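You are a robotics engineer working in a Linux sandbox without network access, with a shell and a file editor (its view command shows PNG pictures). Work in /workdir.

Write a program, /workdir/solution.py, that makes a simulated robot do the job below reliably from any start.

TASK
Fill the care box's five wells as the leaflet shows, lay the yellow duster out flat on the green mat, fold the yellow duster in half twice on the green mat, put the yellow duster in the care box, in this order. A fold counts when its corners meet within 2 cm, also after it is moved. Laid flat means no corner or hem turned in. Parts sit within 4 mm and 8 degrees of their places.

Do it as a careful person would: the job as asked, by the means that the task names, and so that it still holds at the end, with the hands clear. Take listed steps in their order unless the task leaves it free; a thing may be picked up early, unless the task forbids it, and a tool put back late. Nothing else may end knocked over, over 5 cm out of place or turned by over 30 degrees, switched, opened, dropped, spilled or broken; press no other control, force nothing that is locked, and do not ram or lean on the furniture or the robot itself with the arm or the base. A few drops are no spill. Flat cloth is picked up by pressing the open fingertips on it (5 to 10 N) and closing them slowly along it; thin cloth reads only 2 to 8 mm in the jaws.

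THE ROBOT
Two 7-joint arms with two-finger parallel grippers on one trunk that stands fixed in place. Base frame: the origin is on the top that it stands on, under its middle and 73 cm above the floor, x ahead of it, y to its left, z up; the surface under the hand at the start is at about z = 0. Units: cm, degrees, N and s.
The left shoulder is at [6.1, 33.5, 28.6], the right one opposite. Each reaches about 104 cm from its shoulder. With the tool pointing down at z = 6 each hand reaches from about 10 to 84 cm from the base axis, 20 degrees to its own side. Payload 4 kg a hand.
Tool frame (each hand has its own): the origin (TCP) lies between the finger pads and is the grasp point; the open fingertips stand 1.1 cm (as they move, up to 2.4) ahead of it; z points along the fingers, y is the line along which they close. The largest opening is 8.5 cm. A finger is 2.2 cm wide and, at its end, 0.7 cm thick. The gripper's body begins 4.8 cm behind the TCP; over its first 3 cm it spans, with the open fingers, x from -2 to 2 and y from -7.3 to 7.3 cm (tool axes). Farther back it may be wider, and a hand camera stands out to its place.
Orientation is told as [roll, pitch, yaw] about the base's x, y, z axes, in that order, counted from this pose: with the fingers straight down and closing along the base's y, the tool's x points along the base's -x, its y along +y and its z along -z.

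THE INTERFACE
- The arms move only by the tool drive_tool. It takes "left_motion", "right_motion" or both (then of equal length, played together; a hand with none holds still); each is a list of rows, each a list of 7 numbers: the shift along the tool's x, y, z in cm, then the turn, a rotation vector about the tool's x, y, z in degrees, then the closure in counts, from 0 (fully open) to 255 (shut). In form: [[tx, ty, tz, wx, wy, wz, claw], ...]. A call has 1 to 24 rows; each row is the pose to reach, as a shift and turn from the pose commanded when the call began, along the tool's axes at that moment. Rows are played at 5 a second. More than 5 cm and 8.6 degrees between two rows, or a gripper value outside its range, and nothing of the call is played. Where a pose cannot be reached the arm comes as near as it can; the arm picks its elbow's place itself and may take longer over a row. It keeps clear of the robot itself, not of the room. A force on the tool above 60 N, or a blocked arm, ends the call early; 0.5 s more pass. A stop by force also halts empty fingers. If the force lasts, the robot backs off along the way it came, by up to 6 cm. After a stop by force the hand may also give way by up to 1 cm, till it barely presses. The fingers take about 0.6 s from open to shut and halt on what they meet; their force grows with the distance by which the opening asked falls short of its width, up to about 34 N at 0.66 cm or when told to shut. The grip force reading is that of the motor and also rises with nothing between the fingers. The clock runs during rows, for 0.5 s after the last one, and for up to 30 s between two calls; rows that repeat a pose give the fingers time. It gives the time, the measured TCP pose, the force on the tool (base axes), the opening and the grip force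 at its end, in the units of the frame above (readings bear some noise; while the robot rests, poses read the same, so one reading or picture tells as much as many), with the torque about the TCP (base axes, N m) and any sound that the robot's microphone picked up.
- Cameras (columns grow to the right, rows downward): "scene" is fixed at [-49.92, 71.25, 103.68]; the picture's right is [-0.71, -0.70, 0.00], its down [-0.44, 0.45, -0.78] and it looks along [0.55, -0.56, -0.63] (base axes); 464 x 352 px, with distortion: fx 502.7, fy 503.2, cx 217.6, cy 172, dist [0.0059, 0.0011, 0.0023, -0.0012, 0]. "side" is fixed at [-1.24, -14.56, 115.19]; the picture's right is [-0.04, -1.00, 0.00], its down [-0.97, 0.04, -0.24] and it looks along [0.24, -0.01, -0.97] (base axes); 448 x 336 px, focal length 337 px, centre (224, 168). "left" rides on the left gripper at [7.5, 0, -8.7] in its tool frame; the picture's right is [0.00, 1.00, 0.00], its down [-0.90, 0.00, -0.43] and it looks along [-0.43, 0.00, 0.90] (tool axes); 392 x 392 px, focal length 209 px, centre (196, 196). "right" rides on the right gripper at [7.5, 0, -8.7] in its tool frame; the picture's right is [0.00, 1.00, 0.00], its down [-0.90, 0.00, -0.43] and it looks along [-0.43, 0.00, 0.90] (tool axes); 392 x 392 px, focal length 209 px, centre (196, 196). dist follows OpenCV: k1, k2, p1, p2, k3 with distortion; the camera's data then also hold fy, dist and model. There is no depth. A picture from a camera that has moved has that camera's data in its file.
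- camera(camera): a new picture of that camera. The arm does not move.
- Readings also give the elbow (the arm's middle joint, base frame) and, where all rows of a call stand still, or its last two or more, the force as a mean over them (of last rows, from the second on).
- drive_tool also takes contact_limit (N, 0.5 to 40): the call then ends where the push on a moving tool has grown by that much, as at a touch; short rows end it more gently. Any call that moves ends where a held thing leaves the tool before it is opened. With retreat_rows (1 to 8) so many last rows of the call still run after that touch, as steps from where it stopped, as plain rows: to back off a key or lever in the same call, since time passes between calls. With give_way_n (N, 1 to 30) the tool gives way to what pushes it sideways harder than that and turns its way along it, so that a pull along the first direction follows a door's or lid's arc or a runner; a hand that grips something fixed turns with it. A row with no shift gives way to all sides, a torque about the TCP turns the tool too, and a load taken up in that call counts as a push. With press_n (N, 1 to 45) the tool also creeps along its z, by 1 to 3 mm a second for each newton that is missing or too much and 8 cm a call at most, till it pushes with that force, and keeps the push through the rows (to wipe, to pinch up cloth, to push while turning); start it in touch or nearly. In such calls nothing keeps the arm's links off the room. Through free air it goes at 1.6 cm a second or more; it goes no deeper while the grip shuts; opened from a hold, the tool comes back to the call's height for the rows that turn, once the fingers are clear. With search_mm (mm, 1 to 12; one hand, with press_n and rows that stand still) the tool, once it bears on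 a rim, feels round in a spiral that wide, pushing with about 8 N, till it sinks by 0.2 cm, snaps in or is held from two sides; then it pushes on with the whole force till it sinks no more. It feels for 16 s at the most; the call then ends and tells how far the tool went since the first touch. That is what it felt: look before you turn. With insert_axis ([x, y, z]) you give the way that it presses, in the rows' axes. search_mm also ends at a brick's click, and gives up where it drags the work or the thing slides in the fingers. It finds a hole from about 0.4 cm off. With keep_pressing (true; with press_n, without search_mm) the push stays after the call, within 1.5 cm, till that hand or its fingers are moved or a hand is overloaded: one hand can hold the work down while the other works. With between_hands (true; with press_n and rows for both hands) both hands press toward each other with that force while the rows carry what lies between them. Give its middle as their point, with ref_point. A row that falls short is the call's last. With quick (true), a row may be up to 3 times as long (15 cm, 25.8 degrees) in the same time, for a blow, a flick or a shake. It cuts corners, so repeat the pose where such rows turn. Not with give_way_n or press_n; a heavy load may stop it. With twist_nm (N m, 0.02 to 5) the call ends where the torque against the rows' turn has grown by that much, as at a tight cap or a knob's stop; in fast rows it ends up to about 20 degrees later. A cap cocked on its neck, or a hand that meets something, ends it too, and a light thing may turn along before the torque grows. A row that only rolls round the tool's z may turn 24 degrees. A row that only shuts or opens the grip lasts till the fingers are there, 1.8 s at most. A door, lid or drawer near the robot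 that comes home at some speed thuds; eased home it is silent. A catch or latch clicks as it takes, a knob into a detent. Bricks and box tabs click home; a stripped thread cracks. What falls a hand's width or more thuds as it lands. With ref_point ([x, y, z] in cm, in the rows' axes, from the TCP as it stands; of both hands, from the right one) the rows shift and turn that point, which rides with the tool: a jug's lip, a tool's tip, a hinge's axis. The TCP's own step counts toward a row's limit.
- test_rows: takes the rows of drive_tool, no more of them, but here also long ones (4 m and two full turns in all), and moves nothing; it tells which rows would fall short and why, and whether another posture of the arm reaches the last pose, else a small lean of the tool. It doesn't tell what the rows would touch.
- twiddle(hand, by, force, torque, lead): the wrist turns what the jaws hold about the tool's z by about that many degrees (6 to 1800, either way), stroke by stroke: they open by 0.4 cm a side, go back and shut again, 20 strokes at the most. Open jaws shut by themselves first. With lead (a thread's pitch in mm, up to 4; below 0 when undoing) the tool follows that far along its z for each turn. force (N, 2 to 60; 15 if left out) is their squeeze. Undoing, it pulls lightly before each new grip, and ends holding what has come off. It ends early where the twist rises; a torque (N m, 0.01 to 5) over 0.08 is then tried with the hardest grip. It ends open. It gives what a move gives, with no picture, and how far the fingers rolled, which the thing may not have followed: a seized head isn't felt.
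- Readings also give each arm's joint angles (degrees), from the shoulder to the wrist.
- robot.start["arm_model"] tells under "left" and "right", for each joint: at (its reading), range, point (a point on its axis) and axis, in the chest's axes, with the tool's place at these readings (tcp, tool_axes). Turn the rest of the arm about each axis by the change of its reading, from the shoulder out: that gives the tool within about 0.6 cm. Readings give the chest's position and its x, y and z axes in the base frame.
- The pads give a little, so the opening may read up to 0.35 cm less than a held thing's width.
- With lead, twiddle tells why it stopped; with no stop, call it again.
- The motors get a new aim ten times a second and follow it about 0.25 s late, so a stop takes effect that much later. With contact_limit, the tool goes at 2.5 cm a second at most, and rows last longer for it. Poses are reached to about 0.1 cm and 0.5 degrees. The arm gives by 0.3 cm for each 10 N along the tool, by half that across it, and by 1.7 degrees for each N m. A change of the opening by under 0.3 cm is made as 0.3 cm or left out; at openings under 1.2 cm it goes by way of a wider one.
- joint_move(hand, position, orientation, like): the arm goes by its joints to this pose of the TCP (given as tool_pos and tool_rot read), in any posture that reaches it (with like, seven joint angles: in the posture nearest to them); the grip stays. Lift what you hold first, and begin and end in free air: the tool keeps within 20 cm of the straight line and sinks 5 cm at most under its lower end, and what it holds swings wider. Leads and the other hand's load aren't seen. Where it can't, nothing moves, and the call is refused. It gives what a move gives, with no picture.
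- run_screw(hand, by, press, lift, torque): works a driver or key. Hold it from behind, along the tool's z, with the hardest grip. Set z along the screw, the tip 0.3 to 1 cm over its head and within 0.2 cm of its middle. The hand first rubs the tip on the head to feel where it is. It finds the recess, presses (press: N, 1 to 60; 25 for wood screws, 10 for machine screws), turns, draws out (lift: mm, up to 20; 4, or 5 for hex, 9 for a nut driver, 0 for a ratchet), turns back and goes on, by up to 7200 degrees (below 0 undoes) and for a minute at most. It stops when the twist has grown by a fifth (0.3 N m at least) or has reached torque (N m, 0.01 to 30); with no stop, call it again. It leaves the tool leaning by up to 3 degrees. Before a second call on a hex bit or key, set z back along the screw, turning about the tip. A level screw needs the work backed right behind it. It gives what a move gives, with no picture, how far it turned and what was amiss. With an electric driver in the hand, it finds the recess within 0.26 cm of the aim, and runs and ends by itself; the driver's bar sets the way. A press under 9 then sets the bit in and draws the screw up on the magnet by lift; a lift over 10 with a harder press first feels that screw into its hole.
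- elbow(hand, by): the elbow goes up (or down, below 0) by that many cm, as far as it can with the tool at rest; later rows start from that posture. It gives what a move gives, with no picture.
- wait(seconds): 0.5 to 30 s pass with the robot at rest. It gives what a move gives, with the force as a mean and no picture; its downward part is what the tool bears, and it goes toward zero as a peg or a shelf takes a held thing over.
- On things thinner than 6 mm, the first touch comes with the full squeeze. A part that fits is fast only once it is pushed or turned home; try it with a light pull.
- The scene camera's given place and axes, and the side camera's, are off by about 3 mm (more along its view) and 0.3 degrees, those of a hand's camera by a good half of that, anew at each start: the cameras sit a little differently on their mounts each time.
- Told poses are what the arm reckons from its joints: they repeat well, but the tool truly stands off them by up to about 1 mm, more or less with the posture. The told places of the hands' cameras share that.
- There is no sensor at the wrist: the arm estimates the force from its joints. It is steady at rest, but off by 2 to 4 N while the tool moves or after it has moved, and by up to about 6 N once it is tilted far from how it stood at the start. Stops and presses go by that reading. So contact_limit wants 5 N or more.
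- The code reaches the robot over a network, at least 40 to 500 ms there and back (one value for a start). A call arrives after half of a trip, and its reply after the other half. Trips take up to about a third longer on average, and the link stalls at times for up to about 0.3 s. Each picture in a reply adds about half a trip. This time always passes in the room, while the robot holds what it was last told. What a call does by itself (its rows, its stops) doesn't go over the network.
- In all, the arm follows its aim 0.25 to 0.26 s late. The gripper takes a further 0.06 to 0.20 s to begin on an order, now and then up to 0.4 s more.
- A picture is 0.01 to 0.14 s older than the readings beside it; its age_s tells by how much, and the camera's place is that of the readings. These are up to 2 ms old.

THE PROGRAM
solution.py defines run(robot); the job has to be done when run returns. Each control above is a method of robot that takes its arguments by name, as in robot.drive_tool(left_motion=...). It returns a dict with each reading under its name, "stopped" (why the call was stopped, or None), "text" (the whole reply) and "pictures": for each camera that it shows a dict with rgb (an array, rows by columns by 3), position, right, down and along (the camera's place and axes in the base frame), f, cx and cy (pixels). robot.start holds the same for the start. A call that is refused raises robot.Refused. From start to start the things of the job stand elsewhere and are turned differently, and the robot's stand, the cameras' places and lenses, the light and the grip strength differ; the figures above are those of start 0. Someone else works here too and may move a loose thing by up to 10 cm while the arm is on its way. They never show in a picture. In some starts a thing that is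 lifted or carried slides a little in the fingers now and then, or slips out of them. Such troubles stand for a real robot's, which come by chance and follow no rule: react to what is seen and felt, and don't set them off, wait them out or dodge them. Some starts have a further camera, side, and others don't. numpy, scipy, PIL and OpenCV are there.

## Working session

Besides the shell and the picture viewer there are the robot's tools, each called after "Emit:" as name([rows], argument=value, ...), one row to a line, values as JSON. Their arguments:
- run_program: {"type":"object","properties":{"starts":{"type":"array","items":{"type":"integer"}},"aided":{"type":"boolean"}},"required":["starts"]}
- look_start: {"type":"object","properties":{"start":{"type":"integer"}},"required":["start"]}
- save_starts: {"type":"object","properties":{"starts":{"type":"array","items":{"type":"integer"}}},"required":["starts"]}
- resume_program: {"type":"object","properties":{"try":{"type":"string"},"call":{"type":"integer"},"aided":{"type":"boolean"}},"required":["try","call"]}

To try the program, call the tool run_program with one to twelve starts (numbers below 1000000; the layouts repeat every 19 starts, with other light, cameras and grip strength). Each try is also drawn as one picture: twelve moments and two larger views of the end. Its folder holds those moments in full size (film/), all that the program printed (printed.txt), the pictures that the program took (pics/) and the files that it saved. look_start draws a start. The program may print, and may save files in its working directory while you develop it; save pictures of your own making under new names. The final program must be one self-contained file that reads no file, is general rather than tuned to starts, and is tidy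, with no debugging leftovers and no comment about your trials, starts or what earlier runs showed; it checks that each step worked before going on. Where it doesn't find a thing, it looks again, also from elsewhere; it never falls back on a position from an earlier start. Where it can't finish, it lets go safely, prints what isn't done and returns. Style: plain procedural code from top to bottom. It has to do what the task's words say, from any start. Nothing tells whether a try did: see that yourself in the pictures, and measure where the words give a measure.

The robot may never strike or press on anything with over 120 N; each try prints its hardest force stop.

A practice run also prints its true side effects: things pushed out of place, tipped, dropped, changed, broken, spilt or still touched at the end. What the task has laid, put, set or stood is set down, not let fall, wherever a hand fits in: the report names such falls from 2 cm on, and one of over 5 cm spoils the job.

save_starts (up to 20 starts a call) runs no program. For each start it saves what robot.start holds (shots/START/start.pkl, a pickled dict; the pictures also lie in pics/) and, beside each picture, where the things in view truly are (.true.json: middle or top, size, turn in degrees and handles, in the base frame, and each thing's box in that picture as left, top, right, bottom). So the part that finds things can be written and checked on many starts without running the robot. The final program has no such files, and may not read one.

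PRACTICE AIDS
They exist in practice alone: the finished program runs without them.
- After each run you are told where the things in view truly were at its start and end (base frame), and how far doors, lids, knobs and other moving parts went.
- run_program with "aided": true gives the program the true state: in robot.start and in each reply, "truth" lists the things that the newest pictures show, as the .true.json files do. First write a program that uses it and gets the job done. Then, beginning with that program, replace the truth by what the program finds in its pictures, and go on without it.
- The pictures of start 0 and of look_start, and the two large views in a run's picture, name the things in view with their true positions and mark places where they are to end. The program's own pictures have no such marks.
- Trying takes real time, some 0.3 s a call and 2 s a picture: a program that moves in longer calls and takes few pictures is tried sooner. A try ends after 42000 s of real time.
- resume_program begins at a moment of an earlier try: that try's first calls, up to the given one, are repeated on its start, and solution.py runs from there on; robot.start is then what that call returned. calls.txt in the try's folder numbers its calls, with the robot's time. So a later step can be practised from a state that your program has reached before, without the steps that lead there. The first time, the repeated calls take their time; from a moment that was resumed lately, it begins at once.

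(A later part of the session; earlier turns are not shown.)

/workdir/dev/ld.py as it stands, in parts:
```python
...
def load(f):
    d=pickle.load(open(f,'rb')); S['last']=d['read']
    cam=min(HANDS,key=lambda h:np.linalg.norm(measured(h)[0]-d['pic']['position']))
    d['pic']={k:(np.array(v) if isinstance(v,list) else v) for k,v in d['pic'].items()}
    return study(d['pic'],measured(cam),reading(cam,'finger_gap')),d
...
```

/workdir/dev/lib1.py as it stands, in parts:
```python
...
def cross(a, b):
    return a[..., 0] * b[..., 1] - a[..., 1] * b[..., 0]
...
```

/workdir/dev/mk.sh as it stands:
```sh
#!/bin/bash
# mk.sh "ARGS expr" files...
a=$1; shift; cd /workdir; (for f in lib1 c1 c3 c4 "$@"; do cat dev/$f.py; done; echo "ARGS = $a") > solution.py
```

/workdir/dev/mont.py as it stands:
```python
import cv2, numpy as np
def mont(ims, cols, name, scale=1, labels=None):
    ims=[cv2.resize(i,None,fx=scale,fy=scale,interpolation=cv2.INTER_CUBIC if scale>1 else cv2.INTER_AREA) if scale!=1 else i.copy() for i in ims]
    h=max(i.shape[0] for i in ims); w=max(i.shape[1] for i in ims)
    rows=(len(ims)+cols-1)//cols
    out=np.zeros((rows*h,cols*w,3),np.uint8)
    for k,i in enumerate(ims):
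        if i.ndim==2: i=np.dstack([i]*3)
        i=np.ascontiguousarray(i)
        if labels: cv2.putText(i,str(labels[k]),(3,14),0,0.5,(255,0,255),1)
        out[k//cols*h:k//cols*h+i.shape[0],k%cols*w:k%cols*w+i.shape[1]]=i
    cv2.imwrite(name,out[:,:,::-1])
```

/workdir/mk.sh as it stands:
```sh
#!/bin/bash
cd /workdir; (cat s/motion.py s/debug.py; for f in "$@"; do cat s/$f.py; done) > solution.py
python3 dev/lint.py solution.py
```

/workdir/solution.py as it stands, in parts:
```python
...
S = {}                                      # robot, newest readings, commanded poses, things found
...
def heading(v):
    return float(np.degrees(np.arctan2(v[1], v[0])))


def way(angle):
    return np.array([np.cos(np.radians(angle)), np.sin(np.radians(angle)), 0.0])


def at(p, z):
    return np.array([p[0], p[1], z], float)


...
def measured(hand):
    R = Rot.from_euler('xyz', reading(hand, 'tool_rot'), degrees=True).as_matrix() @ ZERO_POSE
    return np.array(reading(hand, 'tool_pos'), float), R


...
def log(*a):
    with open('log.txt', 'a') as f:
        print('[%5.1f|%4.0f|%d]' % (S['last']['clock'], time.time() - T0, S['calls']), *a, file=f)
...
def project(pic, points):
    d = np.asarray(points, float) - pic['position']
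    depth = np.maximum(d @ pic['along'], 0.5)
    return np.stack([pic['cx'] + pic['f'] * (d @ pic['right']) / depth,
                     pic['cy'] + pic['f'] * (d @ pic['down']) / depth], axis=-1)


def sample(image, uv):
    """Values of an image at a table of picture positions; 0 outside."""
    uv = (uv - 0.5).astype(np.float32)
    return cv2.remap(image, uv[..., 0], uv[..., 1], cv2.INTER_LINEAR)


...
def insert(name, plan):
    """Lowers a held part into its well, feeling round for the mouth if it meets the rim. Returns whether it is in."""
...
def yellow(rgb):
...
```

```bash
cd /workdir; cat s/motion.py
```

```text
"""Fills the care box's wells, spreads the duster, folds it twice and puts it in the box."""
import cv2
import numpy as np
from scipy import ndimage, spatial
from scipy.spatial.transform import Rotation as Rot

UP = np.array([0.0, 0.0, 1.0])
HANDS = ('left', 'right')
SHOULDER = {'left': np.array([6.0, 33.0, 28.6]), 'right': np.array([6.0, -33.0, 28.6])}
UPPER_ARM, FOREARM, WRIST = 42.1, 31.4, 30.95
TIP = 2.35                                  # fingertips ahead of the TCP, jaws half shut or less
EYE = np.array([7.5, 0.0, -8.7])            # hand camera in the tool frame
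ZERO_POSE = np.diag([-1.0, 1.0, -1.0])
SHUT = 255

S = {}                                      # robot, newest readings, commanded poses, things found


class Failed(Exception):
    """A step could not be done."""


# ---------------------------------------------------------------- geometry

def unit(v):
    return np.asarray(v, float) / np.linalg.norm(v)


def wrap(angle):
    return (angle + 180) % 360 - 180


def heading(v):
    return float(np.degrees(np.arctan2(v[1], v[0])))


def way(angle):
    return np.array([np.cos(np.radians(angle)), np.sin(np.radians(angle)), 0.0])


def at(p, z):
    return np.array([p[0], p[1], z], float)


def dist(a, b):
    return float(np.hypot(a[0] - b[0], a[1] - b[1]))


def turn(axis, angle):
    return Rot.from_rotvec(unit(axis) * angle, degrees=True).as_matrix()


def downward(yaw, tilt=0):
    """Tool axes with the camera on the side yaw, the fingers tilted toward that side about their closing line."""
    c, s = np.cos(np.radians(tilt)), np.sin(np.radians(tilt))
    return np.stack([c * way(yaw) + s * UP, way(yaw - 90), s * way(yaw) - c * UP], axis=1)


def lean_and_yaw(R):
    axis = np.cross(-UP, R[:, 2])
    size = np.linalg.norm(axis)
    lean = axis / size * np.arctan2(size, -R[2, 2]) if size > 1e-9 else axis
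    return lean, heading(Rot.from_rotvec(-lean).apply(R[:, 0]))


def ring(centre, radius, z, count=16):
    a = np.linspace(0, 2 * np.pi, count, endpoint=False)
    return np.stack([centre[0] + radius * np.cos(a), centre[1] + radius * np.sin(a), np.full(count, float(z))], axis=1)


def frame(centre, yaw, length, width, z, step=1.0):
    """Points along the sides of a level rectangle, counterclockwise."""
    corners = [at(centre, z) + u * length / 2 * way(yaw) + v * width / 2 * way(yaw + 90)
               for u, v in ((1, 1), (-1, 1), (-1, -1), (1, -1), (1, 1))]
    return np.vstack([np.linspace(a, b, int(np.ceil(dist(a, b) / step)), endpoint=False)
                      for a, b in zip(corners, corners[1:])])


# ---------------------------------------------------------------- the arms

def posture(hand, p, R):
    """Elbow-up joint angles for a pose, and the distance from shoulder to wrist."""
    w = p - WRIST * R[:, 2] - SHOULDER[hand]
    span = np.linalg.norm(w)
    a, b, d = UPPER_ARM, FOREARM, np.clip(span, 12, UPPER_ARM + FOREARM - 0.01)
    q1 = np.arctan2(w[1], w[0])
    q2 = np.arccos(w[2] / span) - np.arccos((a * a + d * d - b * b) / (2 * a * d))
    q4 = np.pi - np.arccos((a * a + b * b - d * d) / (2 * a * b))
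    M = (turn(UP, np.degrees(q1)) @ turn([0, 1, 0], np.degrees(q2 + q4))).T @ R * [-1, -1, 1]
    q5, q6, q7 = np.arctan2(M[1, 2], M[0, 2]), np.arccos(np.clip(M[2, 2], -1, 1)), np.arctan2(M[2, 1], -M[2, 0])
    s = 1 if hand == 'left' else -1
    return np.degrees([-s * q1, q2, 0, q4, s * q5, q6, s * q7]), span


def slack(hand, p, R):
    """How far inside its comfortable range the arm is at a pose, in cm; below 0 when outside."""
    q, span = posture(hand, p, R)
    return min(span - 27.5, 70.5 - span, (105 - q[5]) / 3, (166 - abs(q[6])) / 8, (150 - abs(q[4])) / 8)


def reading(hand, name):
    return S['last'][hand + '_' + name]


def measured(hand):
    R = Rot.from_euler('xyz', reading(hand, 'tool_rot'), degrees=True).as_matrix() @ ZERO_POSE
    return np.array(reading(hand, 'tool_pos'), float), R


def claw(gap):
    return float(np.interp(gap, [0, 4.17, 5.24, 8.52], [229, 126.5, 100, 0]))


def begin(robot):
    S.update(robot=robot, last=robot.start, parts={}, seated=set(), done=0)
    if 'clock' not in robot.start: S['last'] = robot.wait(seconds=0.5)  #D
    S['aim'] = {hand: measured(hand) for hand in HANDS}
    S['claw'] = {hand: claw(reading(hand, 'finger_gap')) for hand in HANDS}


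def rows_for(hand, path):
    """Rows for poses, counted from the commanded one; a turn past half a circle goes on the same way round."""
    (p0, R0), rows, spin = S['aim'][hand], [], np.zeros(3)
    for p, R, closure in path:
        short = Rot.from_matrix(R0.T @ R).as_rotvec(degrees=True)
        spin = min(short, short - 360 * short / max(np.linalg.norm(short), 1e-9), key=lambda v: np.linalg.norm(v - spin))
        rows.append([float(value) for value in (*R0.T @ (p - p0), *spin, closure)])
    return rows


def play(paths, **options):
    """Plays rows, given for each hand as (position, axes, closure). Returns whether all were reached.

    Rows count from the commanded pose. The note of that is set right whenever a hand has come to rest.
    """
    count = max(len(path) for path in paths.values())
    for k in range(0, count, 24):
        part = {hand: (path + path[-1:] * (count - len(path)))[k:k + 24] for hand, path in paths.items()}
        reply = S['last'] = S['robot'].drive_tool(**{h + '_motion': rows_for(h, part[h]) for h in part}, **options)
        S['calls'] += 1  #D
        short = bool(reply['stopped']) or 'short' in reply['text']
        if short: log('SHORT', *[measured(h)[0] for h in part], ' '.join(l[:130] for l in said(reply) if 'allow a turn' not in l))  #D
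        for hand, path in part.items():
            p, R, S['claw'][hand] = path[-1]
            here, axes = measured(hand)
            resting = len(path) > 1 and np.allclose(path[-2][0], p) and np.allclose(path[-2][1], R)
            if not short and 'press_n' not in options and np.linalg.norm(here - p) > 0.6: log('LAG', hand, p, here - p)  #D
            if 'press_n' in options and not reply['stopped']:
                p, R = here + 0.03 * options['press_n'] * axes[:, 2], axes
            elif short or resting:
                p, R = here, axes
            S['aim'][hand] = (p, R)
        if short:
            return False
    return True


def move(ways, step=4.5, hold=0, **options):
    """Moves the hands together through waypoints (position, axes[, closure])."""
    count = max(len(w) for w in ways.values())
    points = {hand: [(*S['aim'][hand], S['claw'][hand])] for hand in ways}
    for hand, w in ways.items():
        for goal in w + w[-1:] * (count - len(w)):
            points[hand].append((goal[0], goal[1], goal[2] if len(goal) > 2 else points[hand][-1][2]))
    spins = {h: [Rot.from_matrix(a[1].T @ b[1]).as_rotvec() for a, b in zip(P, P[1:])] for h, P in points.items()}
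    costs = [max(max(np.linalg.norm(P[i + 1][0] - P[i][0]) / step, np.degrees(np.linalg.norm(spins[h][i])) / 8, 1e-3)
                 for h, P in points.items()) for i in range(count)]
    ends = np.concatenate([[0], np.cumsum(costs)])
    paths = {hand: [] for hand in ways}
    for t in np.linspace(0, ends[-1], int(np.ceil(ends[-1])) + 1)[1:]:
        i = min(np.searchsorted(ends, t) - 1, count - 1)
        f = (t - ends[i]) / costs[i]
        for hand, P in points.items():
            R = P[i][1] @ Rot.from_rotvec(spins[hand][i] * f).as_matrix()
            paths[hand].append((P[i][0] + f * (P[i + 1][0] - P[i][0]), R, P[i + 1][2]))
    return play({hand: path + path[-1:] * hold for hand, path in paths.items()}, **options)


def stay(hands, closures, rises=None, **options):
    """Works the jaws on the spot, or straight above it."""
    rises = [0] * len(closures) if rises is None else rises
    return play({h: [(S['aim'][h][0] + z * UP, S['aim'][h][1], c) for c, z in zip(closures, rises)] for h in hands},
                **options)


def settle(hand, pose, step=2.5):
    """Brings a hand to rest at a pose, as exactly as its readings tell."""
    for _ in range(3):
        move({hand: [pose]}, step=step, hold=2)
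        if np.linalg.norm(S['aim'][hand][0] - pose[0]) < 0.06:
            break


def reachable(ways):
    """Whether the hands can go together through their poses."""
    S['calls'] += 1  #D
    try:
        text = S['robot'].test_rows(**{hand + '_motion': rows_for(hand, [(*pose[:2], 0) for pose in poses])
                                       for hand, poses in ways.items()})['text']
    except S['robot'].Refused as e:
        log('TEST REFUSED', e)  #D
        return False
    if 'short' in text: log('TEST', text[:200])  #D
    return 'short' not in text


def route(hand, start, goal, bow=0, count=8):
    """Waypoints on which the wrist swings round the shoulder and the last joint keeps off its stop, bowed sideways."""
    ends = []
    for p, R in (start, goal):
        w = p - WRIST * R[:, 2] - SHOULDER[hand]
        lean, yaw = lean_and_yaw(R)
        ends.append([np.hypot(w[0], w[1]), heading(w), p[2], wrap(yaw - heading(w)), *turn(UP, -heading(w)) @ lean])
    poses = []
    for k, (radius, bearing, z, yaw, *lean) in enumerate(np.linspace(*ends, count + 1)[1:], 1):
        R = turn(UP, bearing) @ Rot.from_rotvec(lean).as_matrix() @ downward(yaw)
        aside = bow * np.sin(np.pi * k / count) * way(heading(goal[0] - start[0]) + 90)
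        poses.append((at(SHOULDER[hand] + radius * way(bearing) + WRIST * R[:, 2] + aside, z), R))
    return poses


def raised(pose, z):
    return at(pose[0], max(pose[0][2], z)), pose[1]


def repose(hand, pose):
    """Goes to a pose by the joints, ending elbow-up. Returns whether the arm did."""
    p, R = pose
    angles = Rot.from_matrix(R @ ZERO_POSE).as_euler('xyz', degrees=True)
    try:
        S['last'] = S['robot'].joint_move(hand=hand, position=p.tolist(), orientation=angles.tolist(),
                                          like=posture(hand, p, R)[0].tolist())
    except S['robot'].Refused as e:
        log('REFUSED', hand, p, e)  #D
        return False
    S['calls'] += 1  #D
    S['last'] = S['robot'].wait(seconds=0.5)
    S['calls'] += 1  #D
    S['aim'][hand] = measured(hand)
    return np.linalg.norm(S['aim'][hand][0] - p) < 1.5


def askew(hand):
    """How far the joints have wandered from the elbow-up posture, in degrees."""
    return np.abs(posture(hand, *measured(hand))[0] - reading(hand, 'joint angles')).max()


def straighten(hand):
    """Brings an arm whose hand is in free air back to the elbow-up posture, if it has wandered far from it."""
    if askew(hand) > 60:
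        show(hand, 'ASKEW')  #D
        side = SHOULDER[hand] * [0, 1, 0] / 33
        places = [np.array([x, 0, z]) + y * side for x, y, z in ((42, 42, 34), (26, 68, 34), (50, 24, 36))]
        any(repose(hand, pose) for pose in [S['aim'][hand]] + [(p, downward(heading(p - SHOULDER[hand]))) for p in places])


def ways_to(hand, goal, height=16, count=8):
    """Lists of waypoints to a pose, clear of the leaflet and no lower than height on the way."""
    start = raised(S['aim'][hand], height)
    for bow in (0, 12, -12, 24, -24):
        path = route(hand, start, raised(goal, height), bow, count)
        if all(clearance(*pose, 8.5, leaflet()) > 0.5 for pose in path):
            yield [start] + path + [goal]


def free_way(hand, goal, height=16):
    """The first way to a pose that the arm can follow, or None."""
    return next((path for path in ways_to(hand, goal, height) if reachable({hand: path})), None)


def travel(hand, goal, height=16):
    """Takes an empty hand to a pose, opening it on the way. Returns whether it got there."""
    path = free_way(hand, goal, height)
    if path and move({hand: path[:1] + [(*pose, 0) for pose in path[1:]]}):
        return True
    move({hand: [raised(S['aim'][hand], 26)]})
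    stay([hand], [0])
    return repose(hand, raised(goal, 26)) and move({hand: [goal]})


def park(hand):
    """Takes a hand out of the other one's way."""
    p, yaw = ([36, 52, 30], 25) if hand == 'left' else ([24, -70, 32], -60)
    pose = np.array(p, float), downward(yaw)
    if np.linalg.norm(S['aim'][hand][0] - p) > 3:
        travel(hand, pose)
    straighten(hand)


def other(hand):
    return HANDS[hand == 'left']


def eye_pose(hand, eye, yaw, tilt=0):
    """The pose that puts a hand's camera at eye, or as near below it as the arm reaches."""
    for drop in range(0, 30, 2):
        for more in (0, 6, 12, 18, 24):
            R = downward(yaw, tilt + more)
            z = eye[2] - drop
            p = at(eye, z) - way(yaw) * z * np.tan(np.radians(more)) - R @ EYE
            if slack(hand, p, R) >= 0:
                return p, R
    return None


def picture(hand, tag=None):
    reply = S['robot'].camera(camera=hand)
    keep(reply, hand, tag)  #D
    return study(reply['pictures'][hand], measured(hand), reading(hand, 'finger_gap'))
```

```bash
cd /workdir; ls runs/04[4-7]_start*/p*_down_l.pkl runs/05*/p*_down_l.pkl runs/06*/p*_down_l.pkl 2>/dev/null | wc -l; ls runs/046_start69/*.pkl | tail -n 22; cat s/vision.py; sed -n 1,200p dev/t47.py 2>/dev/null | head -n 50
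```

```text
27
runs/046_start69/p28_smooth.pkl
runs/046_start69/p29_smooth.pkl
runs/046_start69/p30_smooth.pkl
runs/046_start69/p31_op.pkl
runs/046_start69/p32_smooth.pkl
runs/046_start69/p33_fold1.pkl
runs/046_start69/p34_down_l.pkl
runs/046_start69/p35_ridge_l.pkl
runs/046_start69/p36_down_r.pkl
runs/046_start69/p37_arch.pkl
runs/046_start69/p38_ridge_r.pkl
runs/046_start69/p39_laid_r.pkl
runs/046_start69/p40_fold2.pkl
runs/046_start69/p41_ridge_s.pkl
runs/046_start69/p42_carried.pkl
runs/046_start69/p43_trailA.pkl
runs/046_start69/p44_ridge_s.pkl
runs/046_start69/p45_carried.pkl
runs/046_start69/p46_trailB.pkl
runs/046_start69/p47_ridge_s.pkl
runs/046_start69/p48_carried.pkl
runs/046_start69/p49_stow.pkl
# ---------------------------------------------------------------- seeing

MAST = (((-3.8, -3.8, 4), (3.8, 3.8, 8)), ((-11, -2.7, 8), (6.5, 2.7, 11)),
        *(((-0.3 * z - 4, -2.2, 10 + z), (-0.3 * z + 2.5, 2.2, 15 + z)) for z in range(0, 30, 5)))


def project(pic, points):
    d = np.asarray(points, float) - pic['position']
    depth = np.maximum(d @ pic['along'], 0.5)
    return np.stack([pic['cx'] + pic['f'] * (d @ pic['right']) / depth,
                     pic['cy'] + pic['f'] * (d @ pic['down']) / depth], axis=-1)


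def sample(image, uv):
    """Values of an image at a table of picture positions; 0 outside."""
    uv = (uv - 0.5).astype(np.float32)
    return cv2.remap(image, uv[..., 0], uv[..., 1], cv2.INTER_LINEAR)


def blur(image, sigma):
    return cv2.GaussianBlur(image, (0, 0), sigma)


def between(x, low, high, soft):
    return np.clip(np.minimum(x - low, high - x) / soft + 0.5, 0, 1)


def cover(pic, points):
    """The part of a picture that a convex thing with these points covers."""
    mask, ahead = np.zeros(pic['rgb'].shape[:2], np.uint8), points[(points - pic['position']) @ pic['along'] > 0]
    if len(ahead):
        cv2.fillConvexPoly(mask, cv2.convexHull(project(pic, ahead).astype(np.int32)), 1)
    return mask > 0


def corners_of(low, high):
    return np.array([[x, y, z] for x in (low[0], high[0]) for y in (low[1], high[1]) for z in (low[2], high[2])])


def study(pic, pose, gap):
    """Adds to a hand camera's picture how much each pixel looks like each material, and where the robot hides the view."""
    rgb = pic['rgb'].astype(np.float32)
    pic['tone'] = tone = np.log(blur(rgb, 0.7) + 8)
    red, blue, light = tone[..., 0] - tone[..., 1], tone[..., 2] - tone[..., 1], tone[..., 1]
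    shade = np.clip(70 * np.log(rgb[..., 1] + 8) - 140, 0, 255).astype(np.uint8)
    speckle = blur(cv2.medianBlur(cv2.absdiff(shade, cv2.medianBlur(shade, 7)), 5).astype(np.float32), 1)
    tan = between(blur(red + blue, 1), -0.3, 0.075, 0.06) * between(blur(red - blue, 1), 0.12, 0.8, 0.1)
    gold = between(red, -0.08, 0.47, 0.08) * between(blue, -3, -0.38, 0.12)
    glare = between(red, -0.05, 0.07, 0.04) * between(light, 5.15, 9, 0.2) * np.interp(blue, [-0.25, -0.1, 0.04, 0.08], [1, 0.55, 0.55, 0])
    pic['maps'] = dict(
        sage=between(red, -0.3, -0.06, 0.06) * between(blue, -0.2, 0.09, 0.06),
        blue=between(blue, 0.095, 0.6, 0.08) * between(red, -0.4, 0.04, 0.06),
        gold=np.maximum(gold, glare).astype(np.float32),
        amber=between(red, 0.33, 1.5, 0.1) * between(blue, -3, -0.24, 0.12),
        white=between(red + blue, -0.16, 0.05, 0.06) * between(red - blue, -0.08, 0.28, 0.08) * between(light, 4.5, 9, 0.4),
        black=between(red, -0.1, 0.1, 0.06) * between(blue, -0.08, 0.16, 0.06) * between(light, 0, 4.9, 0.5),
        cork=tan * between(speckle, 2.6, 99, 1.6) * between(blur(light, 1.5), 4.1, 9, 0.3),
        wood=tan * between(light, 4.7, 9, 0.3),
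        green=between(red, -1, -0.25, 0.1) * between(blue, -0.4, 0.05, 0.06))
    tip = np.interp(gap, [4, 8.5], [TIP, 1.1])
    hidden = np.zeros(light.shape, bool)
    for s in (1, -1):
        for low, high in (((-1.2, s * gap / 2, tip - 3.8), (1.2, s * (gap / 2 + 0.9), tip + 0.1)),
                          ((-2, s * (gap / 2 + 0.2), -6), (1.7, s * 7.5, tip - 3.6)), ((-3, 0, -7), (2.2, s * 7.5, -4.8))):
            hidden |= cover(pic, corners_of(low, high) @ pose[1].T + pose[0])
    for low, high in MAST:
        hidden |= cover(pic, corners_of(low, high))
    pic['open'] = (~hidden).astype(np.float32)
    return pic


def climb(score, start, steps, rounds=5):
    """Pattern search for the best of score, which rates a whole table of guesses at once."""
    best, steps = np.array(start, float), np.array(steps, float)
    free = np.flatnonzero(steps)
    moves = np.zeros((3 ** len(free), len(best)))
    moves[:, free] = np.array(list(np.ndindex(*[3] * len(free)))) - 1
    moves = moves[np.argsort(np.abs(moves).sum(axis=1), kind='stable')]
    moves = moves[np.abs(moves).sum(axis=1) <= 2]
    for _ in range(rounds):
        for _ in range(8):
            values = score(best + moves * steps)
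            k = int(np.argmax(values))
            best = best + moves[k] * steps
            if k == 0:
                break
        steps = steps / 2
    return best, float(values[k])


import sys,glob,re,ast,numpy as np
np.set_printoptions(precision=1,suppress=True,linewidth=220,sign=' ',floatmode='fixed')
for pat in sys.argv[1].split('+'):
  for d in sorted(glob.glob('runs/'+pat+'*'),key=lambda d:int(d.split('start')[1])):
    T=None; n=d.split('start')[1]
    for l in open(d+'/log.txt'):
        m=re.search(r'\] (\w+) duster (\[\[.*\]\])',l)
        if m:
            C=np.array(ast.literal_eval(m.group(2))); t=m.group(1)
            if t in('op','smooth'): T=None; flat=C
            elif t=='fold1': T={'fold1':C,'g':[],'flat':flat}
            elif T is not None: T[t]=C
        if T is None: continue
        m=re.search(r'pinched (\[.*\])',l)
        if m: T['g']=m.group(1)
        m=re.search(r'RESULT (stow) .*, (\S+)\]',l)
        if m and 'carried' in T:
            C=T['fold1']; F=T['flat']; near=np.argsort(F[:,0])[:2]; o=np.argsort(-C[:,1]); L,R=o[:2],o[2:]
            o=[int([k for k in L if k in near][0]),int([k for k in L if k not in near][0]),int([k for k in R if k not in near][0]),int([k for k in R if k in near][0])]
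            s='%s %3s '%(pat,n)
            for t in('fold2','taken','carried','stow'):
                F=T[t][o]; s+=' | %s %3.1f y%s'%(t[0],max(np.linalg.norm(a-b) for a in F for b in F),F[:,1]-F[:,1].mean())
            print(s,T['g'])
```

```bash
cd /workdir; ./mk.sh vision places models parts cloth fold main; cat > dev/t60.py <<'E'
import sys,glob,re,ast,pickle,numpy as np,cv2
sys.path.insert(0,'.')
import solution as s
np.set_printoptions(precision=2,suppress=True,linewidth=220,sign=' ',floatmode='fixed')
for f in sorted(glob.glob('runs/04[4-9]*/p*_down_l.pkl')+glob.glob('runs/0[56]*/p*_down_l.pkl')):
    d=pickle.load(open(f,'rb')); s.S['last']=d['read']; pic=d['pic']; p,R=s.measured('left')
    tip=p+s.TIP*R[:,2]; back=s.way(s.heading(R[:,0])); aside=np.cross(s.UP,back)
    steps=np.arange(-3,5,0.03); asides=np.array([-6,-4,-1,0,1,4,6])
    out=[]
    for z in (0.6,):
        P=s.at(tip,z)+steps[:,None,None]*back+asides[:,None]*aside
        c=s.sample(s.yellow(pic['rgb'].astype(np.float32)).astype(np.float32),s.project(pic,P))>0.5
        out.append(steps[len(steps)-1-c[::-1].argmax(axis=0)])
    clock=d['read']['clock']; L=[]
    for l in open(f.rsplit('/',1)[0]+'/log.txt'):
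        if float(l[1:].split('|')[0])>=clock-0.01:
            m=re.search(r'pinched (\[.*\])',l)
            if m: L.append(m.group(1))
            m=re.search(r'RESULT fold2 .*, (\S+)\]',l)
            if m: L.append('=> '+m.group(1)); break
    print(f[5:].split('/')[0],'tip',tip,'edge',out[0],'F',d['read']['left_wrist_force'],' '.join(L)[:80])
E
python3 dev/t60.py
```

```text
046_start69 tip [ 51.02  30.96   0.93] edge [ 0.69  0.84  0.75  0.69  0.75  0.69  0.51] F [0.9, 0.5, 0.3] [0.49] [0.49] => 3.8
046_start70 tip [ 50.07  15.85   0.96] edge [-0.12  0.03  0.12  0.12  0.21  0.06 -0.03] F [2.0, 0.6, 1.3] [0.56] [0.56] => 2.5
046_start71 tip [ 51.09  30.94   0.93] edge [-0.27 -0.00  0.15  0.06  0.15  0.15 -0.03] F [-0.8, -1.0, -0.1] [0.49] [0.45] => 1.5
046_start72 tip [ 51.42  21.18   0.92] edge [ 0.12  0.36  0.45  0.39  0.45  0.33 -0.00] F [1.9, 1.6, -0.8] [0.65] [0.65] => 1.4
046_start73 tip [ 51.45  21.18   1.03] edge [ 0.42  0.66  0.66  0.72  0.75  0.69  0.51] F [-1.0, 0.9, -0.3] [0.53] [0.53] => 2.5
046_start74 tip [ 50.55  16.31   1.11] edge [ 0.57  0.84  0.84  1.02  1.11  1.02  0.96] F [-0.9, -0.6, 1.1] [0.55] [0.55] => 2.7
046_start75 tip [ 49.67  15.91   0.96] edge [ 0.72  0.78  0.63  0.63  0.63  0.63  0.63] F [-1.2, 0.6, 3.3] [0.0] [0.0] [0.24] [0.24] [0.33] [0.33] [0.69] [0.36] => 20.2
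046_start76 tip [ 50.74   6.22   1.07] edge [ 1.14  1.26  1.32  1.23  1.23  1.26  1.02] F [1.1, -2.9, 1.0] [0.49] [0.49] => 1.2
046_start77 tip [ 50.50  10.98   1.04] edge [ 0.78  0.93  1.02  1.02  1.14  1.11  0.96] F [-0.3, -0.7, -1.2] [0.54] [0.37] => 2.3
046_start78 tip [ 50.97  21.01   0.93] edge [-0.00  0.33  0.42  0.33  0.42  0.33  0.09] F [-0.7, -0.6, 1.5] [0.0] [0.0] [0.8] [0.24] [0.32] [0.32] [0.51] [0.32] => 16.7
046_start79 tip [ 50.53  20.49   1.11] edge [ 0.51  0.69  0.69  0.60  0.69  0.78  0.51] F [1.2, -0.4, 1.5] [0.31] [0.31] [0.55] [0.53] => 2.5
046_start80 tip [ 50.37  30.83   1.01] edge [ 0.66  0.93  0.84  0.78  0.93  0.96  0.63] F [-1.1, 1.1, 0.9] [0.32] [0.32] [0.48] [0.48] => 1.8
056_start107 tip [ 50.97  31.76   1.00] edge [-0.00  0.27  0.27  0.27  0.36  0.36  0.27] F [-0.5, -1.7, 2.0] [0.07] [0.05] [0.35] [0.33] [0.45] [0.33] [0.6] [0.28] => 6.4
056_start108 tip [ 49.25  15.90   1.01] edge [ 0.78  0.93  1.11  1.05  1.26  1.35  1.35] F [0.3, 0.8, -2.5] [0.32] [0.32] [0.32] [0.32] [0.32] [0.32] [0.32] [0.32] => 2.3
056_start109 tip [ 50.82  31.37   0.93] edge [ 0.51  0.66  0.93  0.84  0.93  0.93  0.69] F [0.9, 0.7, -0.1] [0.67] [0.35] => 1.6
056_start110 tip [ 50.58  21.31   1.01] edge [ 0.42  0.75  0.99  0.90  1.05  0.99  0.90] F [0.2, -0.4, 1.5] [0.22] [0.22] [0.55] [0.37] => 1.0
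056_start113 tip [ 49.22  16.08   1.00] edge [ 0.75  0.99  0.90  0.84  0.84  0.51  0.27] F [0.1, -1.3, -0.1] [0.47] [0.47] => 1.3
056_start115 tip [ 50.80  10.78   0.99] edge [ 0.81  0.87  1.11  0.96  1.05  0.87  0.72] F [2.1, 0.6, -0.4] [0.49] [0.43] => 24.8
056_start116 tip [ 50.71  20.90   0.99] edge [ 0.54  0.87  0.87  0.78  0.78  0.78  0.60] F [-0.1, -1.1, -1.0] [0.53] [0.47] => 3.7
061_start116 tip [ 50.75  21.07   0.97] edge [ 0.57  0.81  0.90  0.87  0.87  0.87  0.54] F [-0.9, -0.2, 1.2] [0.93] [0.33] => 1.6
066_start107 tip [ 50.96  31.78   1.04] edge [ 0.21  0.39  0.45  0.30  0.39  0.39  0.21] F [0.6, -2.0, -0.1] [0.53] [0.53] => 1.8
066_start108 tip [ 49.36  16.17   1.04] edge [ 0.42  0.60  0.84  0.90  0.90  1.08  0.99] F [-0.2, 2.2, -0.6] [0.32] [0.32] => 3.9
066_start114 tip [ 50.84   6.18   1.03] edge [ 0.54  0.78  1.08  0.99  0.99  0.75  0.66] F [1.6, -0.7, 2.0] [0.2] [0.2] [0.32] [0.32] => 7.1
066_start115 tip [ 50.94  10.90   1.01] edge [ 1.17  1.41  1.23  1.17  1.17  0.84  0.84] F [3.3, 1.7, -1.4] [0.52] [0.52] => 1.5
066_start119 tip [ 50.72  31.29   1.08] edge [ 0.57  0.78  0.57  0.54  0.66  0.63  0.39] F [-2.4, -2.7, -0.2] [0.47] [0.47] => 6.4
066_start120 tip [ 50.71  11.06   1.01] edge [ 0.27  4.98  0.87  0.78  0.72  0.72  0.48] F [-0.5, 0.7, 0.6] [0.32] [0.28] [0.32] [0.32] => 6.4
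066_start121 tip [ 50.80  11.26   0.99] edge [-0.15  0.30  0.63  0.69  0.78  0.69  0.54] F [0.6, 0.3, -0.3] [0.5] [0.32] => 3.8
```

```bash
cd /workdir; python3 - <<'E'
import sys,glob,pickle,cv2; sys.path.insert(0,'dev')
from mont import mont
ims=[];lab=[]
for r in ('066_start107','066_start115','066_start119','066_start121','056_start115','061_start116','056_start113','056_start109','066_start120'):
    fs=sorted(glob.glob('runs/%s/p*_arch.pkl'%r)+glob.glob('runs/%s/p*_ridge_r.pkl'%r))
    if r=='056_start115': fs=fs[:2]
    for f in fs:
        d=pickle.load(open(f,'rb'))
        ims.append(cv2.resize(d['pic']['rgb'][165:335,126:266].copy(),None,fx=1.7,fy=1.7,interpolation=cv2.INTER_CUBIC)); lab.append('%s %s %.2f'%(r[-3:],f.split('_',2)[2][:-4],d['read']['right_finger_gap']))
mont(ims,8,'v/a.png',1,labels=lab)
E
head -c 1500 runs/066_start115/calls.txt; ls runs/066_start115 | head -n 12
```

```text
1 1.6 s drive_tool
2 1.6 s camera
3 1.7 s camera
4 10.9 s joint_move
5 12.0 s wait
6 22.0 s joint_move
7 23.1 s wait
8 23.1 s test_rows
9 24.3 s drive_tool
10 24.4 s test_rows
11 26.7 s drive_tool
12 26.7 s camera
13 30.6 s joint_move
14 31.6 s wait
15 32.1 s test_rows
16 36.1 s drive_tool
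17 37.2 s drive_tool
18 40.8 s drive_tool
19 42.5 s drive_tool
20 46.7 s drive_tool
21 51.2 s drive_tool
22 52.6 s drive_tool
23 54.7 s drive_tool
24 54.8 s test_rows
25 55.5 s drive_tool
26 55.6 s test_rows
27 57.8 s drive_tool
28 57.8 s camera
29 59.1 s test_rows
30 62.4 s drive_tool
31 63.8 s drive_tool
32 72.3 s drive_tool
33 74.1 s drive_tool
34 77.2 s drive_tool
35 81.2 s drive_tool
36 85.0 s drive_tool
37 86.0 s drive_tool
38 89.0 s drive_tool
39 89.0 s test_rows
40 91.7 s drive_tool
41 91.8 s test_rows
42 94.6 s drive_tool
43 94.6 s camera
44 95.9 s test_rows
45 99.4 s drive_tool
46 100.6 s drive_tool
47 109.1 s drive_tool
48 111.4 s drive_tool
49 114.9 s drive_tool
50 116.5 s drive_tool
51 120.3 s drive_tool
52 121.6 s drive_tool
53 123.9 s drive_tool
54 124.0 s test_rows
55 127.1 s drive_tool
56 127.2 s test_rows
57 130.6 s drive_tool
58 130.6 s camera
59 131.1 s test_rows
60 134.2 s drive_tool
61 135.4 s drive_tool
62 138.8 s drive_tool
63 141.1 s drive_tool
64 141.1 s camera
65 141.2 s camera
66 144.0 s drive_tool
67 146.0 s drive_tool
68 148.5 s drive_tool
69 150.2 s drive_tool
70 150.3 s camera
71 150.6 s test_rows
72 154.6 s drive_tool
73 155.7 s drive_tool
74 159.1 s drive_tcalls.txt
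film
film.png
log.txt
p01_first.pkl
p02_first.pkl
p03_heap.pkl
p04_op.pkl
p05_op.pkl
p06_op.pkl
p07_tip.pkl
p08_tip.pkl
```

View /workdir/v/a.png

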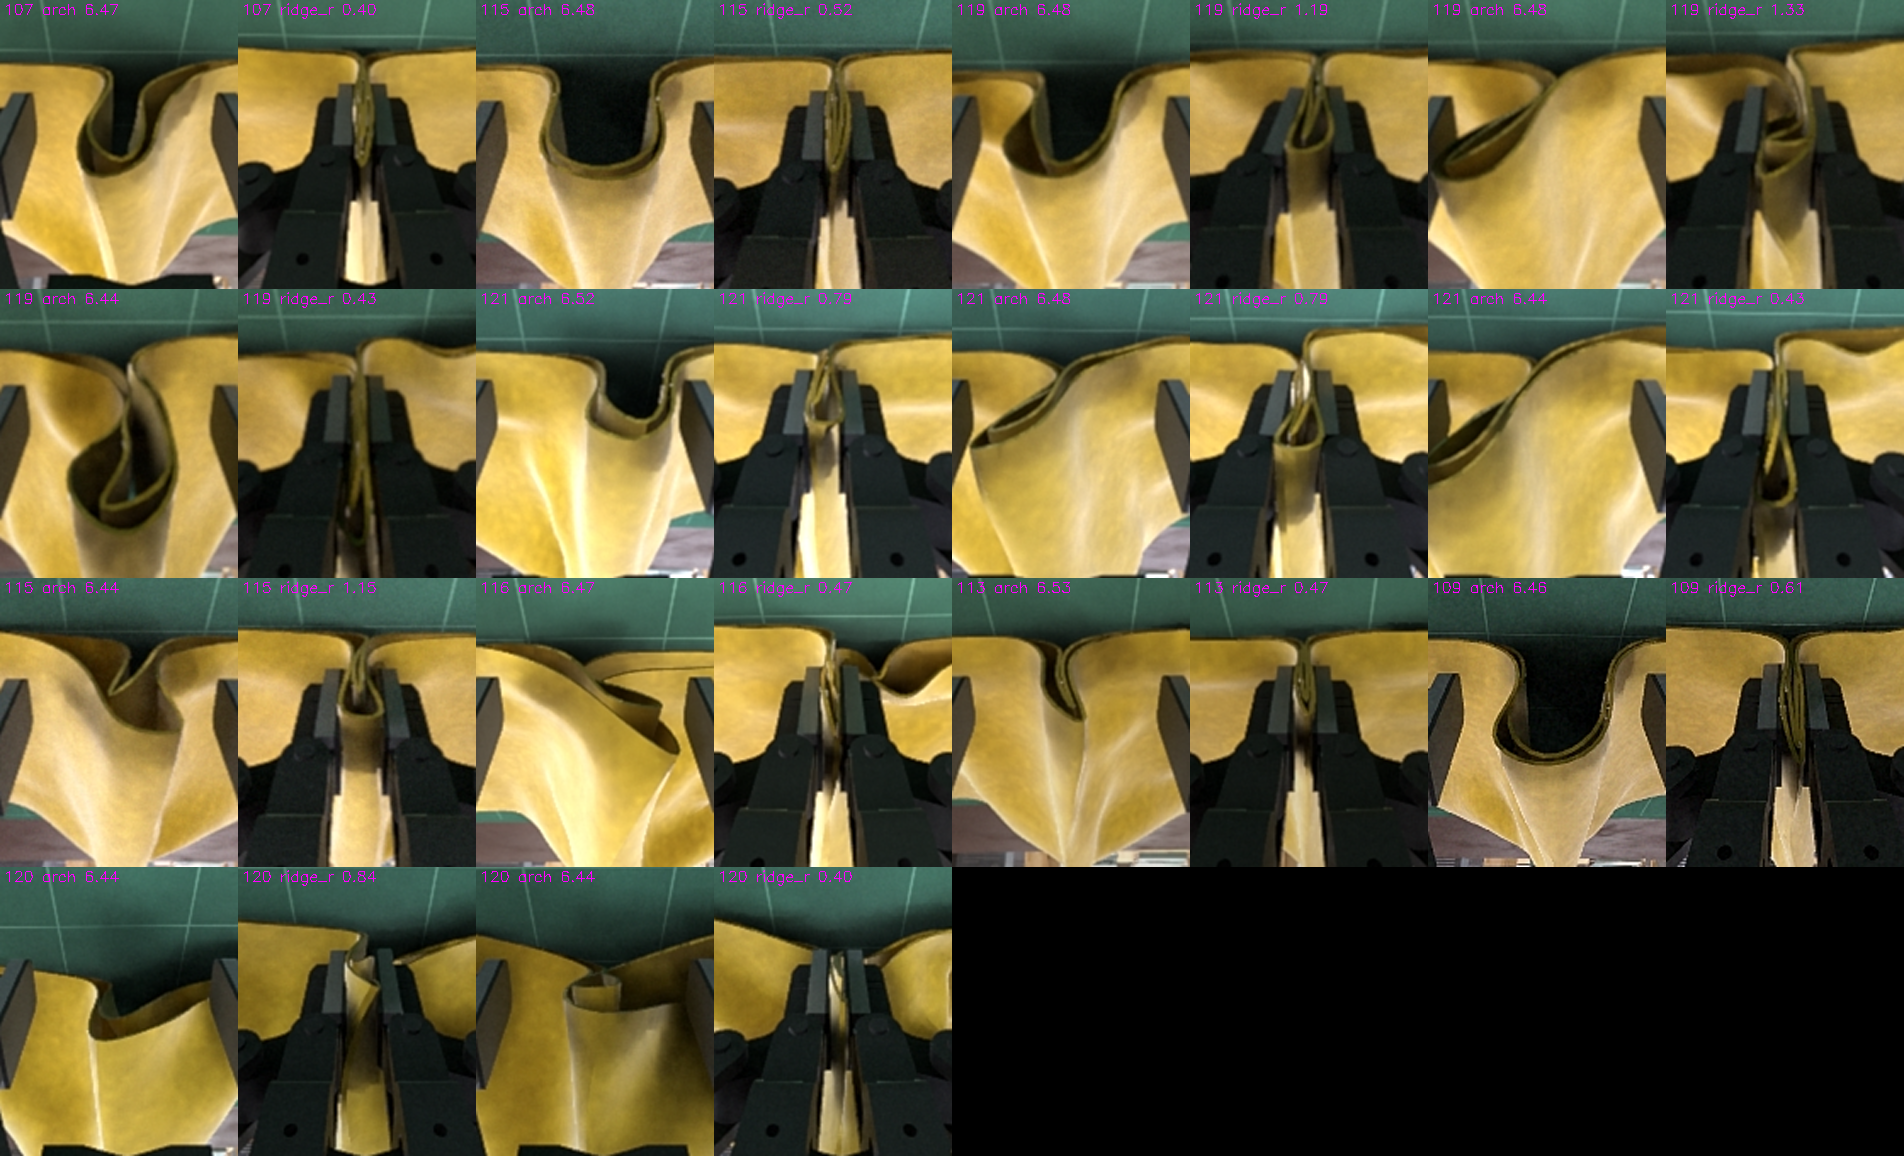

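```bash
cd /workdir; for r in runs/04[4-6]_* runs/05[16]_* runs/066_*; do l=$(grep -h "RESULT fold2\|RESULT stow\|RESULT trail" $r/log.txt | sed 's/.*RESULT \([a-zA-Z0-9]*\) .*, \([0-9.]*\)\]$/\1 \2/' | tr '\n' ' '); case "$l" in *stow*) echo "$(basename $r): $l";; esac; done; python3 dev/t47.py 056+066 | cut -c1-260; for s in 108 109 110 113 116; do grep -h -A12 "RESULT fold2" runs/056_start$s/log.txt | grep -v "TEST\|GRIPS" | cut -c1-160; done
```

```text
044_start39: fold2 1.5 stow 0.8 
044_start41: fold2 2.1 stow 1.3 
044_start44: fold2 2.1 stow 1.3 
044_start45: fold2 3.4 stow 5.4 
044_start48: fold2 2.0 stow 1.3 
045_start57: fold2 5.2 stow 0.7 
045_start58: fold2 1.9 stow 1.4 
045_start61: fold2 4.6 fold2 4.3 stow 1.2 
045_start63: fold2 2.8 stow 2.3 
045_start64: fold2 27.6 fold2 1.8 stow 1.0 
045_start65: fold2 1.7 stow 1.5 fold2 10.9 
045_start66: fold2 1.7 stow 0.9 
045_start67: fold2 2.1 stow 1.4 
045_start68: fold2 10.2 fold2 2.1 stow 1.0 
046_start69: fold2 3.8 trailA 2.2 trailB 2.7 stow 3.2 
046_start70: fold2 2.5 trailC 2.5 trailB 3.3 stow 3.4 
046_start71: fold2 1.5 trailC 1.6 trailB 1.4 stow 1.3 
046_start72: fold2 1.4 trailC 1.4 trailB 2.7 stow 1.7 
046_start73: fold2 2.5 trailA 2.4 trailB 3.3 stow 3.0 
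046_start74: fold2 2.7 trailB 3.4 stow 2.9 
046_start76: fold2 1.2 trailC 1.3 trailB 3.1 stow 2.1 
046_start77: fold2 2.3 trailB 2.6 stow 2.6 
046_start78: fold2 16.7 trailC 16.2 trailB 16.3 stow 16.8 
046_start79: fold2 2.5 trailB 2.6 stow 2.8 
046_start80: fold2 1.8 trailA 1.7 trailB 1.7 stow 1.5 
051_start101: fold2 2.8 stow 3.2 
051_start102: fold2 6.2 fold2 4.0 stow 3.7 
051_start103: fold2 1.3 stow 1.4 
051_start104: fold2 2.3 stow 2.3 fold2 2.0 stow 1.6 
051_start93: fold2 1.7 stow 1.4 fold2 13.3 
051_start96: fold2 3.8 stow 3.8 
051_start97: fold2 3.8 stow 2.1 fold2 4.0 stow 4.0 
051_start98: fold2 2.1 stow 1.0 
051_start99: fold2 4.1 stow 4.3 
056_start108: fold2 2.3 stow 2.3 
056_start109: fold2 1.6 stow 1.1 
056_start110: fold2 1.0 stow 0.9 
056_start113: fold2 1.3 stow 1.2 
056_start116: fold2 3.7 stow 2.3 
066_start115: fold2 1.5 stow 1.3 
056 108  | f 2.3 y[-0.8 -0.3  1.1  0.0] | t 2.3 y[-0.8 -0.3  1.1  0.0] | c 2.3 y[-0.9 -0.5  1.0  0.3] | s 2.3 y[-0.9 -0.5  1.0  0.3] [1.05] [0.36]
056 109  | f 1.6 y[ 0.0  0.5  0.4 -0.9] | t 1.7 y[-0.0  0.5  0.5 -0.8] | c 1.1 y[ 0.2  0.2  0.0 -0.5] | s 1.1 y[ 0.2  0.3  0.0 -0.6] [0.77] [0.45]
056 110  | f 1.0 y[-0.3  0.5  0.4 -0.4] | t 1.1 y[-0.4  0.4  0.3 -0.4] | c 0.9 y[-0.0  0.3  0.3 -0.5] | s 0.9 y[-0.0  0.3  0.3 -0.5] [0.81] [0.41]
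056 113  | f 1.3 y[-0.0  0.3  0.5 -0.7] | t 1.4 y[-0.2  0.4  0.6 -0.6] | c 1.3 y[-0.3 -0.0  0.3  0.1] | s 1.2 y[-0.3  0.0  0.2  0.1] [0.81] [0.39]
056 116  | f 3.7 y[ 0.5 -0.1  1.0 -1.4] | t 3.7 y[ 0.6 -0.2  0.9 -1.5] | c 2.3 y[ 0.1 -0.6  0.5 -0.1] | s 2.3 y[ 0.1 -0.6  0.5 -0.1] [0.75] [0.6]
066 115  | f 1.5 y[-0.2  0.4  0.4 -0.6] | t 1.4 y[-0.2  0.4  0.4 -0.5] | c 1.3 y[ 0.0  0.3  0.3 -0.6] | s 1.3 y[ 0.0  0.3  0.3 -0.6] [0.56] [0.52]
[316.6|2984|138] RESULT fold2 [0.5, 1.3, 1.8, 1.9, 2.0, 2.3]
[318.5|2989|140] LAG right [23.05  6.42  3.34] [-0.54  0.24 -0.23]
[320.2|2994|143] LAG right [28.58 18.77  7.34] [-0.6   0.19 -0.21]
[329.1|3098|149] pinched [1.05] [0.36] gap 3.1 F 8
[329.1|3098|149] taken duster [[33.5, 19.8, 0.3], [32.8, 18.7, 0.3], [34.2, 17.9, 1.3], [34.3, 18.4, 1.3]] 4.8 0.24
[332.9|3175|151] carried duster [[32.7, -10.0, 0.9], [32.6, -10.7, 0.9], [33.4, -11.9, 2.0], [33.6, -11.5, 1.9]] 4.9 0.24
[337.2|3210|156] stow duster [[32.7, -10.0, 0.9], [32.6, -10.7, 0.9], [33.4, -11.9, 2.0], [33.6, -11.5, 1.9]] 3.4 0.27
[337.2|3210|156] area 257 sides, cuts [15.8 17.  16.3 15.2] [1.5 0.4 0.4 0.1]
[337.2|3210|156] RESULT stow [0.5, 0.7, 1.6, 1.8, 2.0, 2.3]
[337.2|3210|156] DONE
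[235.2|1926|104] RESULT fold2 [0.5, 0.6, 1.0, 1.1, 1.5, 1.6]
[249.3|2019|115] pinched [0.77] [0.45] gap 3.1 F 8
[249.3|2019|115] taken duster [[33.6, 35.2, 0.3], [33.8, 36.0, 0.9], [34.0, 36.5, 0.7], [34.6, 36.5, 0.5]] 3.8 0.25
[253.3|2073|117] carried duster [[37.2, 4.5, 0.9], [37.6, 5.3, 1.5], [37.6, 5.3, 1.3], [37.9, 5.1, 1.1]] 3.8 0.24
[258.0|2097|122] stow duster [[37.2, 4.5, 0.9], [37.6, 5.3, 1.5], [37.6, 5.4, 1.3], [37.9, 5.1, 1.1]] 2.5 0.26
[258.0|2097|122] area 256 sides, cuts [16.  16.  16.2 15.7] [0.2 0.5 0.1 0.1]
[258.0|2097|122] RESULT stow [0.2, 0.5, 0.5, 0.9, 1.1, 1.1]
[258.0|2097|122] DONE
[320.2|2749|134] RESULT fold2 [0.5, 0.9, 0.9, 0.9, 1.0, 1.0]
[335.4|2847|145] pinched [0.81] [0.41] gap 3.1 F 8
[335.4|2847|145] taken duster [[34.6, 24.8, 0.3], [34.3, 24.8, 0.7], [34.1, 25.6, 0.3], [35.0, 25.5, 0.3]] 4.2 0.24
[339.8|2924|147] carried duster [[36.7, -6.6, 0.9], [36.6, -6.1, 1.3], [36.3, -5.8, 1.0], [37.0, -5.8, 0.9]] 3.8 0.24
[345.5|2970|152] stow duster [[36.7, -6.6, 0.9], [36.6, -6.1, 1.3], [36.3, -5.8, 1.0], [37.0, -5.8, 1.0]] 2.5 0.25
[345.5|2970|152] area 259 sides, cuts [16.1 16.3 16.4 15.6] [0.6 0.4 0.4 0.1]
[345.5|2970|152] RESULT stow [0.5, 0.6, 0.6, 0.7, 0.9, 0.9]
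[345.5|2970|152] DONE
[308.0|2642|126] RESULT fold2 [0.4, 0.9, 1.1, 1.2, 1.2, 1.3]
[322.4|2741|137] pinched [0.81] [0.39] gap 3.1 F 8
[322.4|2741|137] taken duster [[28.3, 21.4, 0.3], [28.7, 22.0, 0.3], [29.4, 22.2, 0.3], [29.1, 21.0, 0.3]] 4.7 0.23
[326.7|2814|139] carried duster [[31.4, -12.1, 0.9], [31.8, -11.8, 1.0], [32.6, -11.5, 1.0], [32.4, -11.7, 0.9]] 5.0 0.23
[331.3|2856|144] stow duster [[31.4, -12.1, 0.9], [31.8, -11.8, 1.0], [32.5, -11.6, 1.0], [32.4, -11.7, 0.9]] 2.8 0.27
[331.3|2856|144] area 267 sides, cuts [16.7 17.3 16.3 15.4] [1.3 0.8 0.6 0.4]
[331.3|2856|144] RESULT stow [0.2, 0.5, 0.6, 0.7, 1.1, 1.2]
[331.3|2856|144] DONE
[239.8|2036|119] RESULT fold2 [1.4, 1.5, 2.2, 2.6, 2.8, 3.7]
[251.7|2114|130] pinched [0.75] [0.6] gap 3.1 F 8
[251.7|2114|130] taken duster [[33.2, 26.6, 2.1], [35.2, 25.8, 0.7], [34.3, 26.9, 0.3], [35.7, 24.5, 0.3]] 4.2 0.25
[255.5|2172|132] carried duster [[36.9, -5.5, 3.0], [38.2, -6.2, 1.2], [37.7, -5.1, 0.9], [37.4, -5.7, 0.9]] 4.2 0.25
[259.9|2207|137] stow duster [[36.9, -5.5, 2.9], [38.2, -6.2, 1.2], [37.7, -5.1, 0.9], [37.4, -5.7, 0.9]] 3.2 0.26
[259.9|2207|137] area 267 sides, cuts [16.2 16.8 16.7 15.6] [0.4 0.3 0.3 0.2]
[259.9|2207|137] RESULT stow [0.7, 1.0, 1.2, 2.1, 2.2, 2.3]
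[259.9|2207|137] DONE
```

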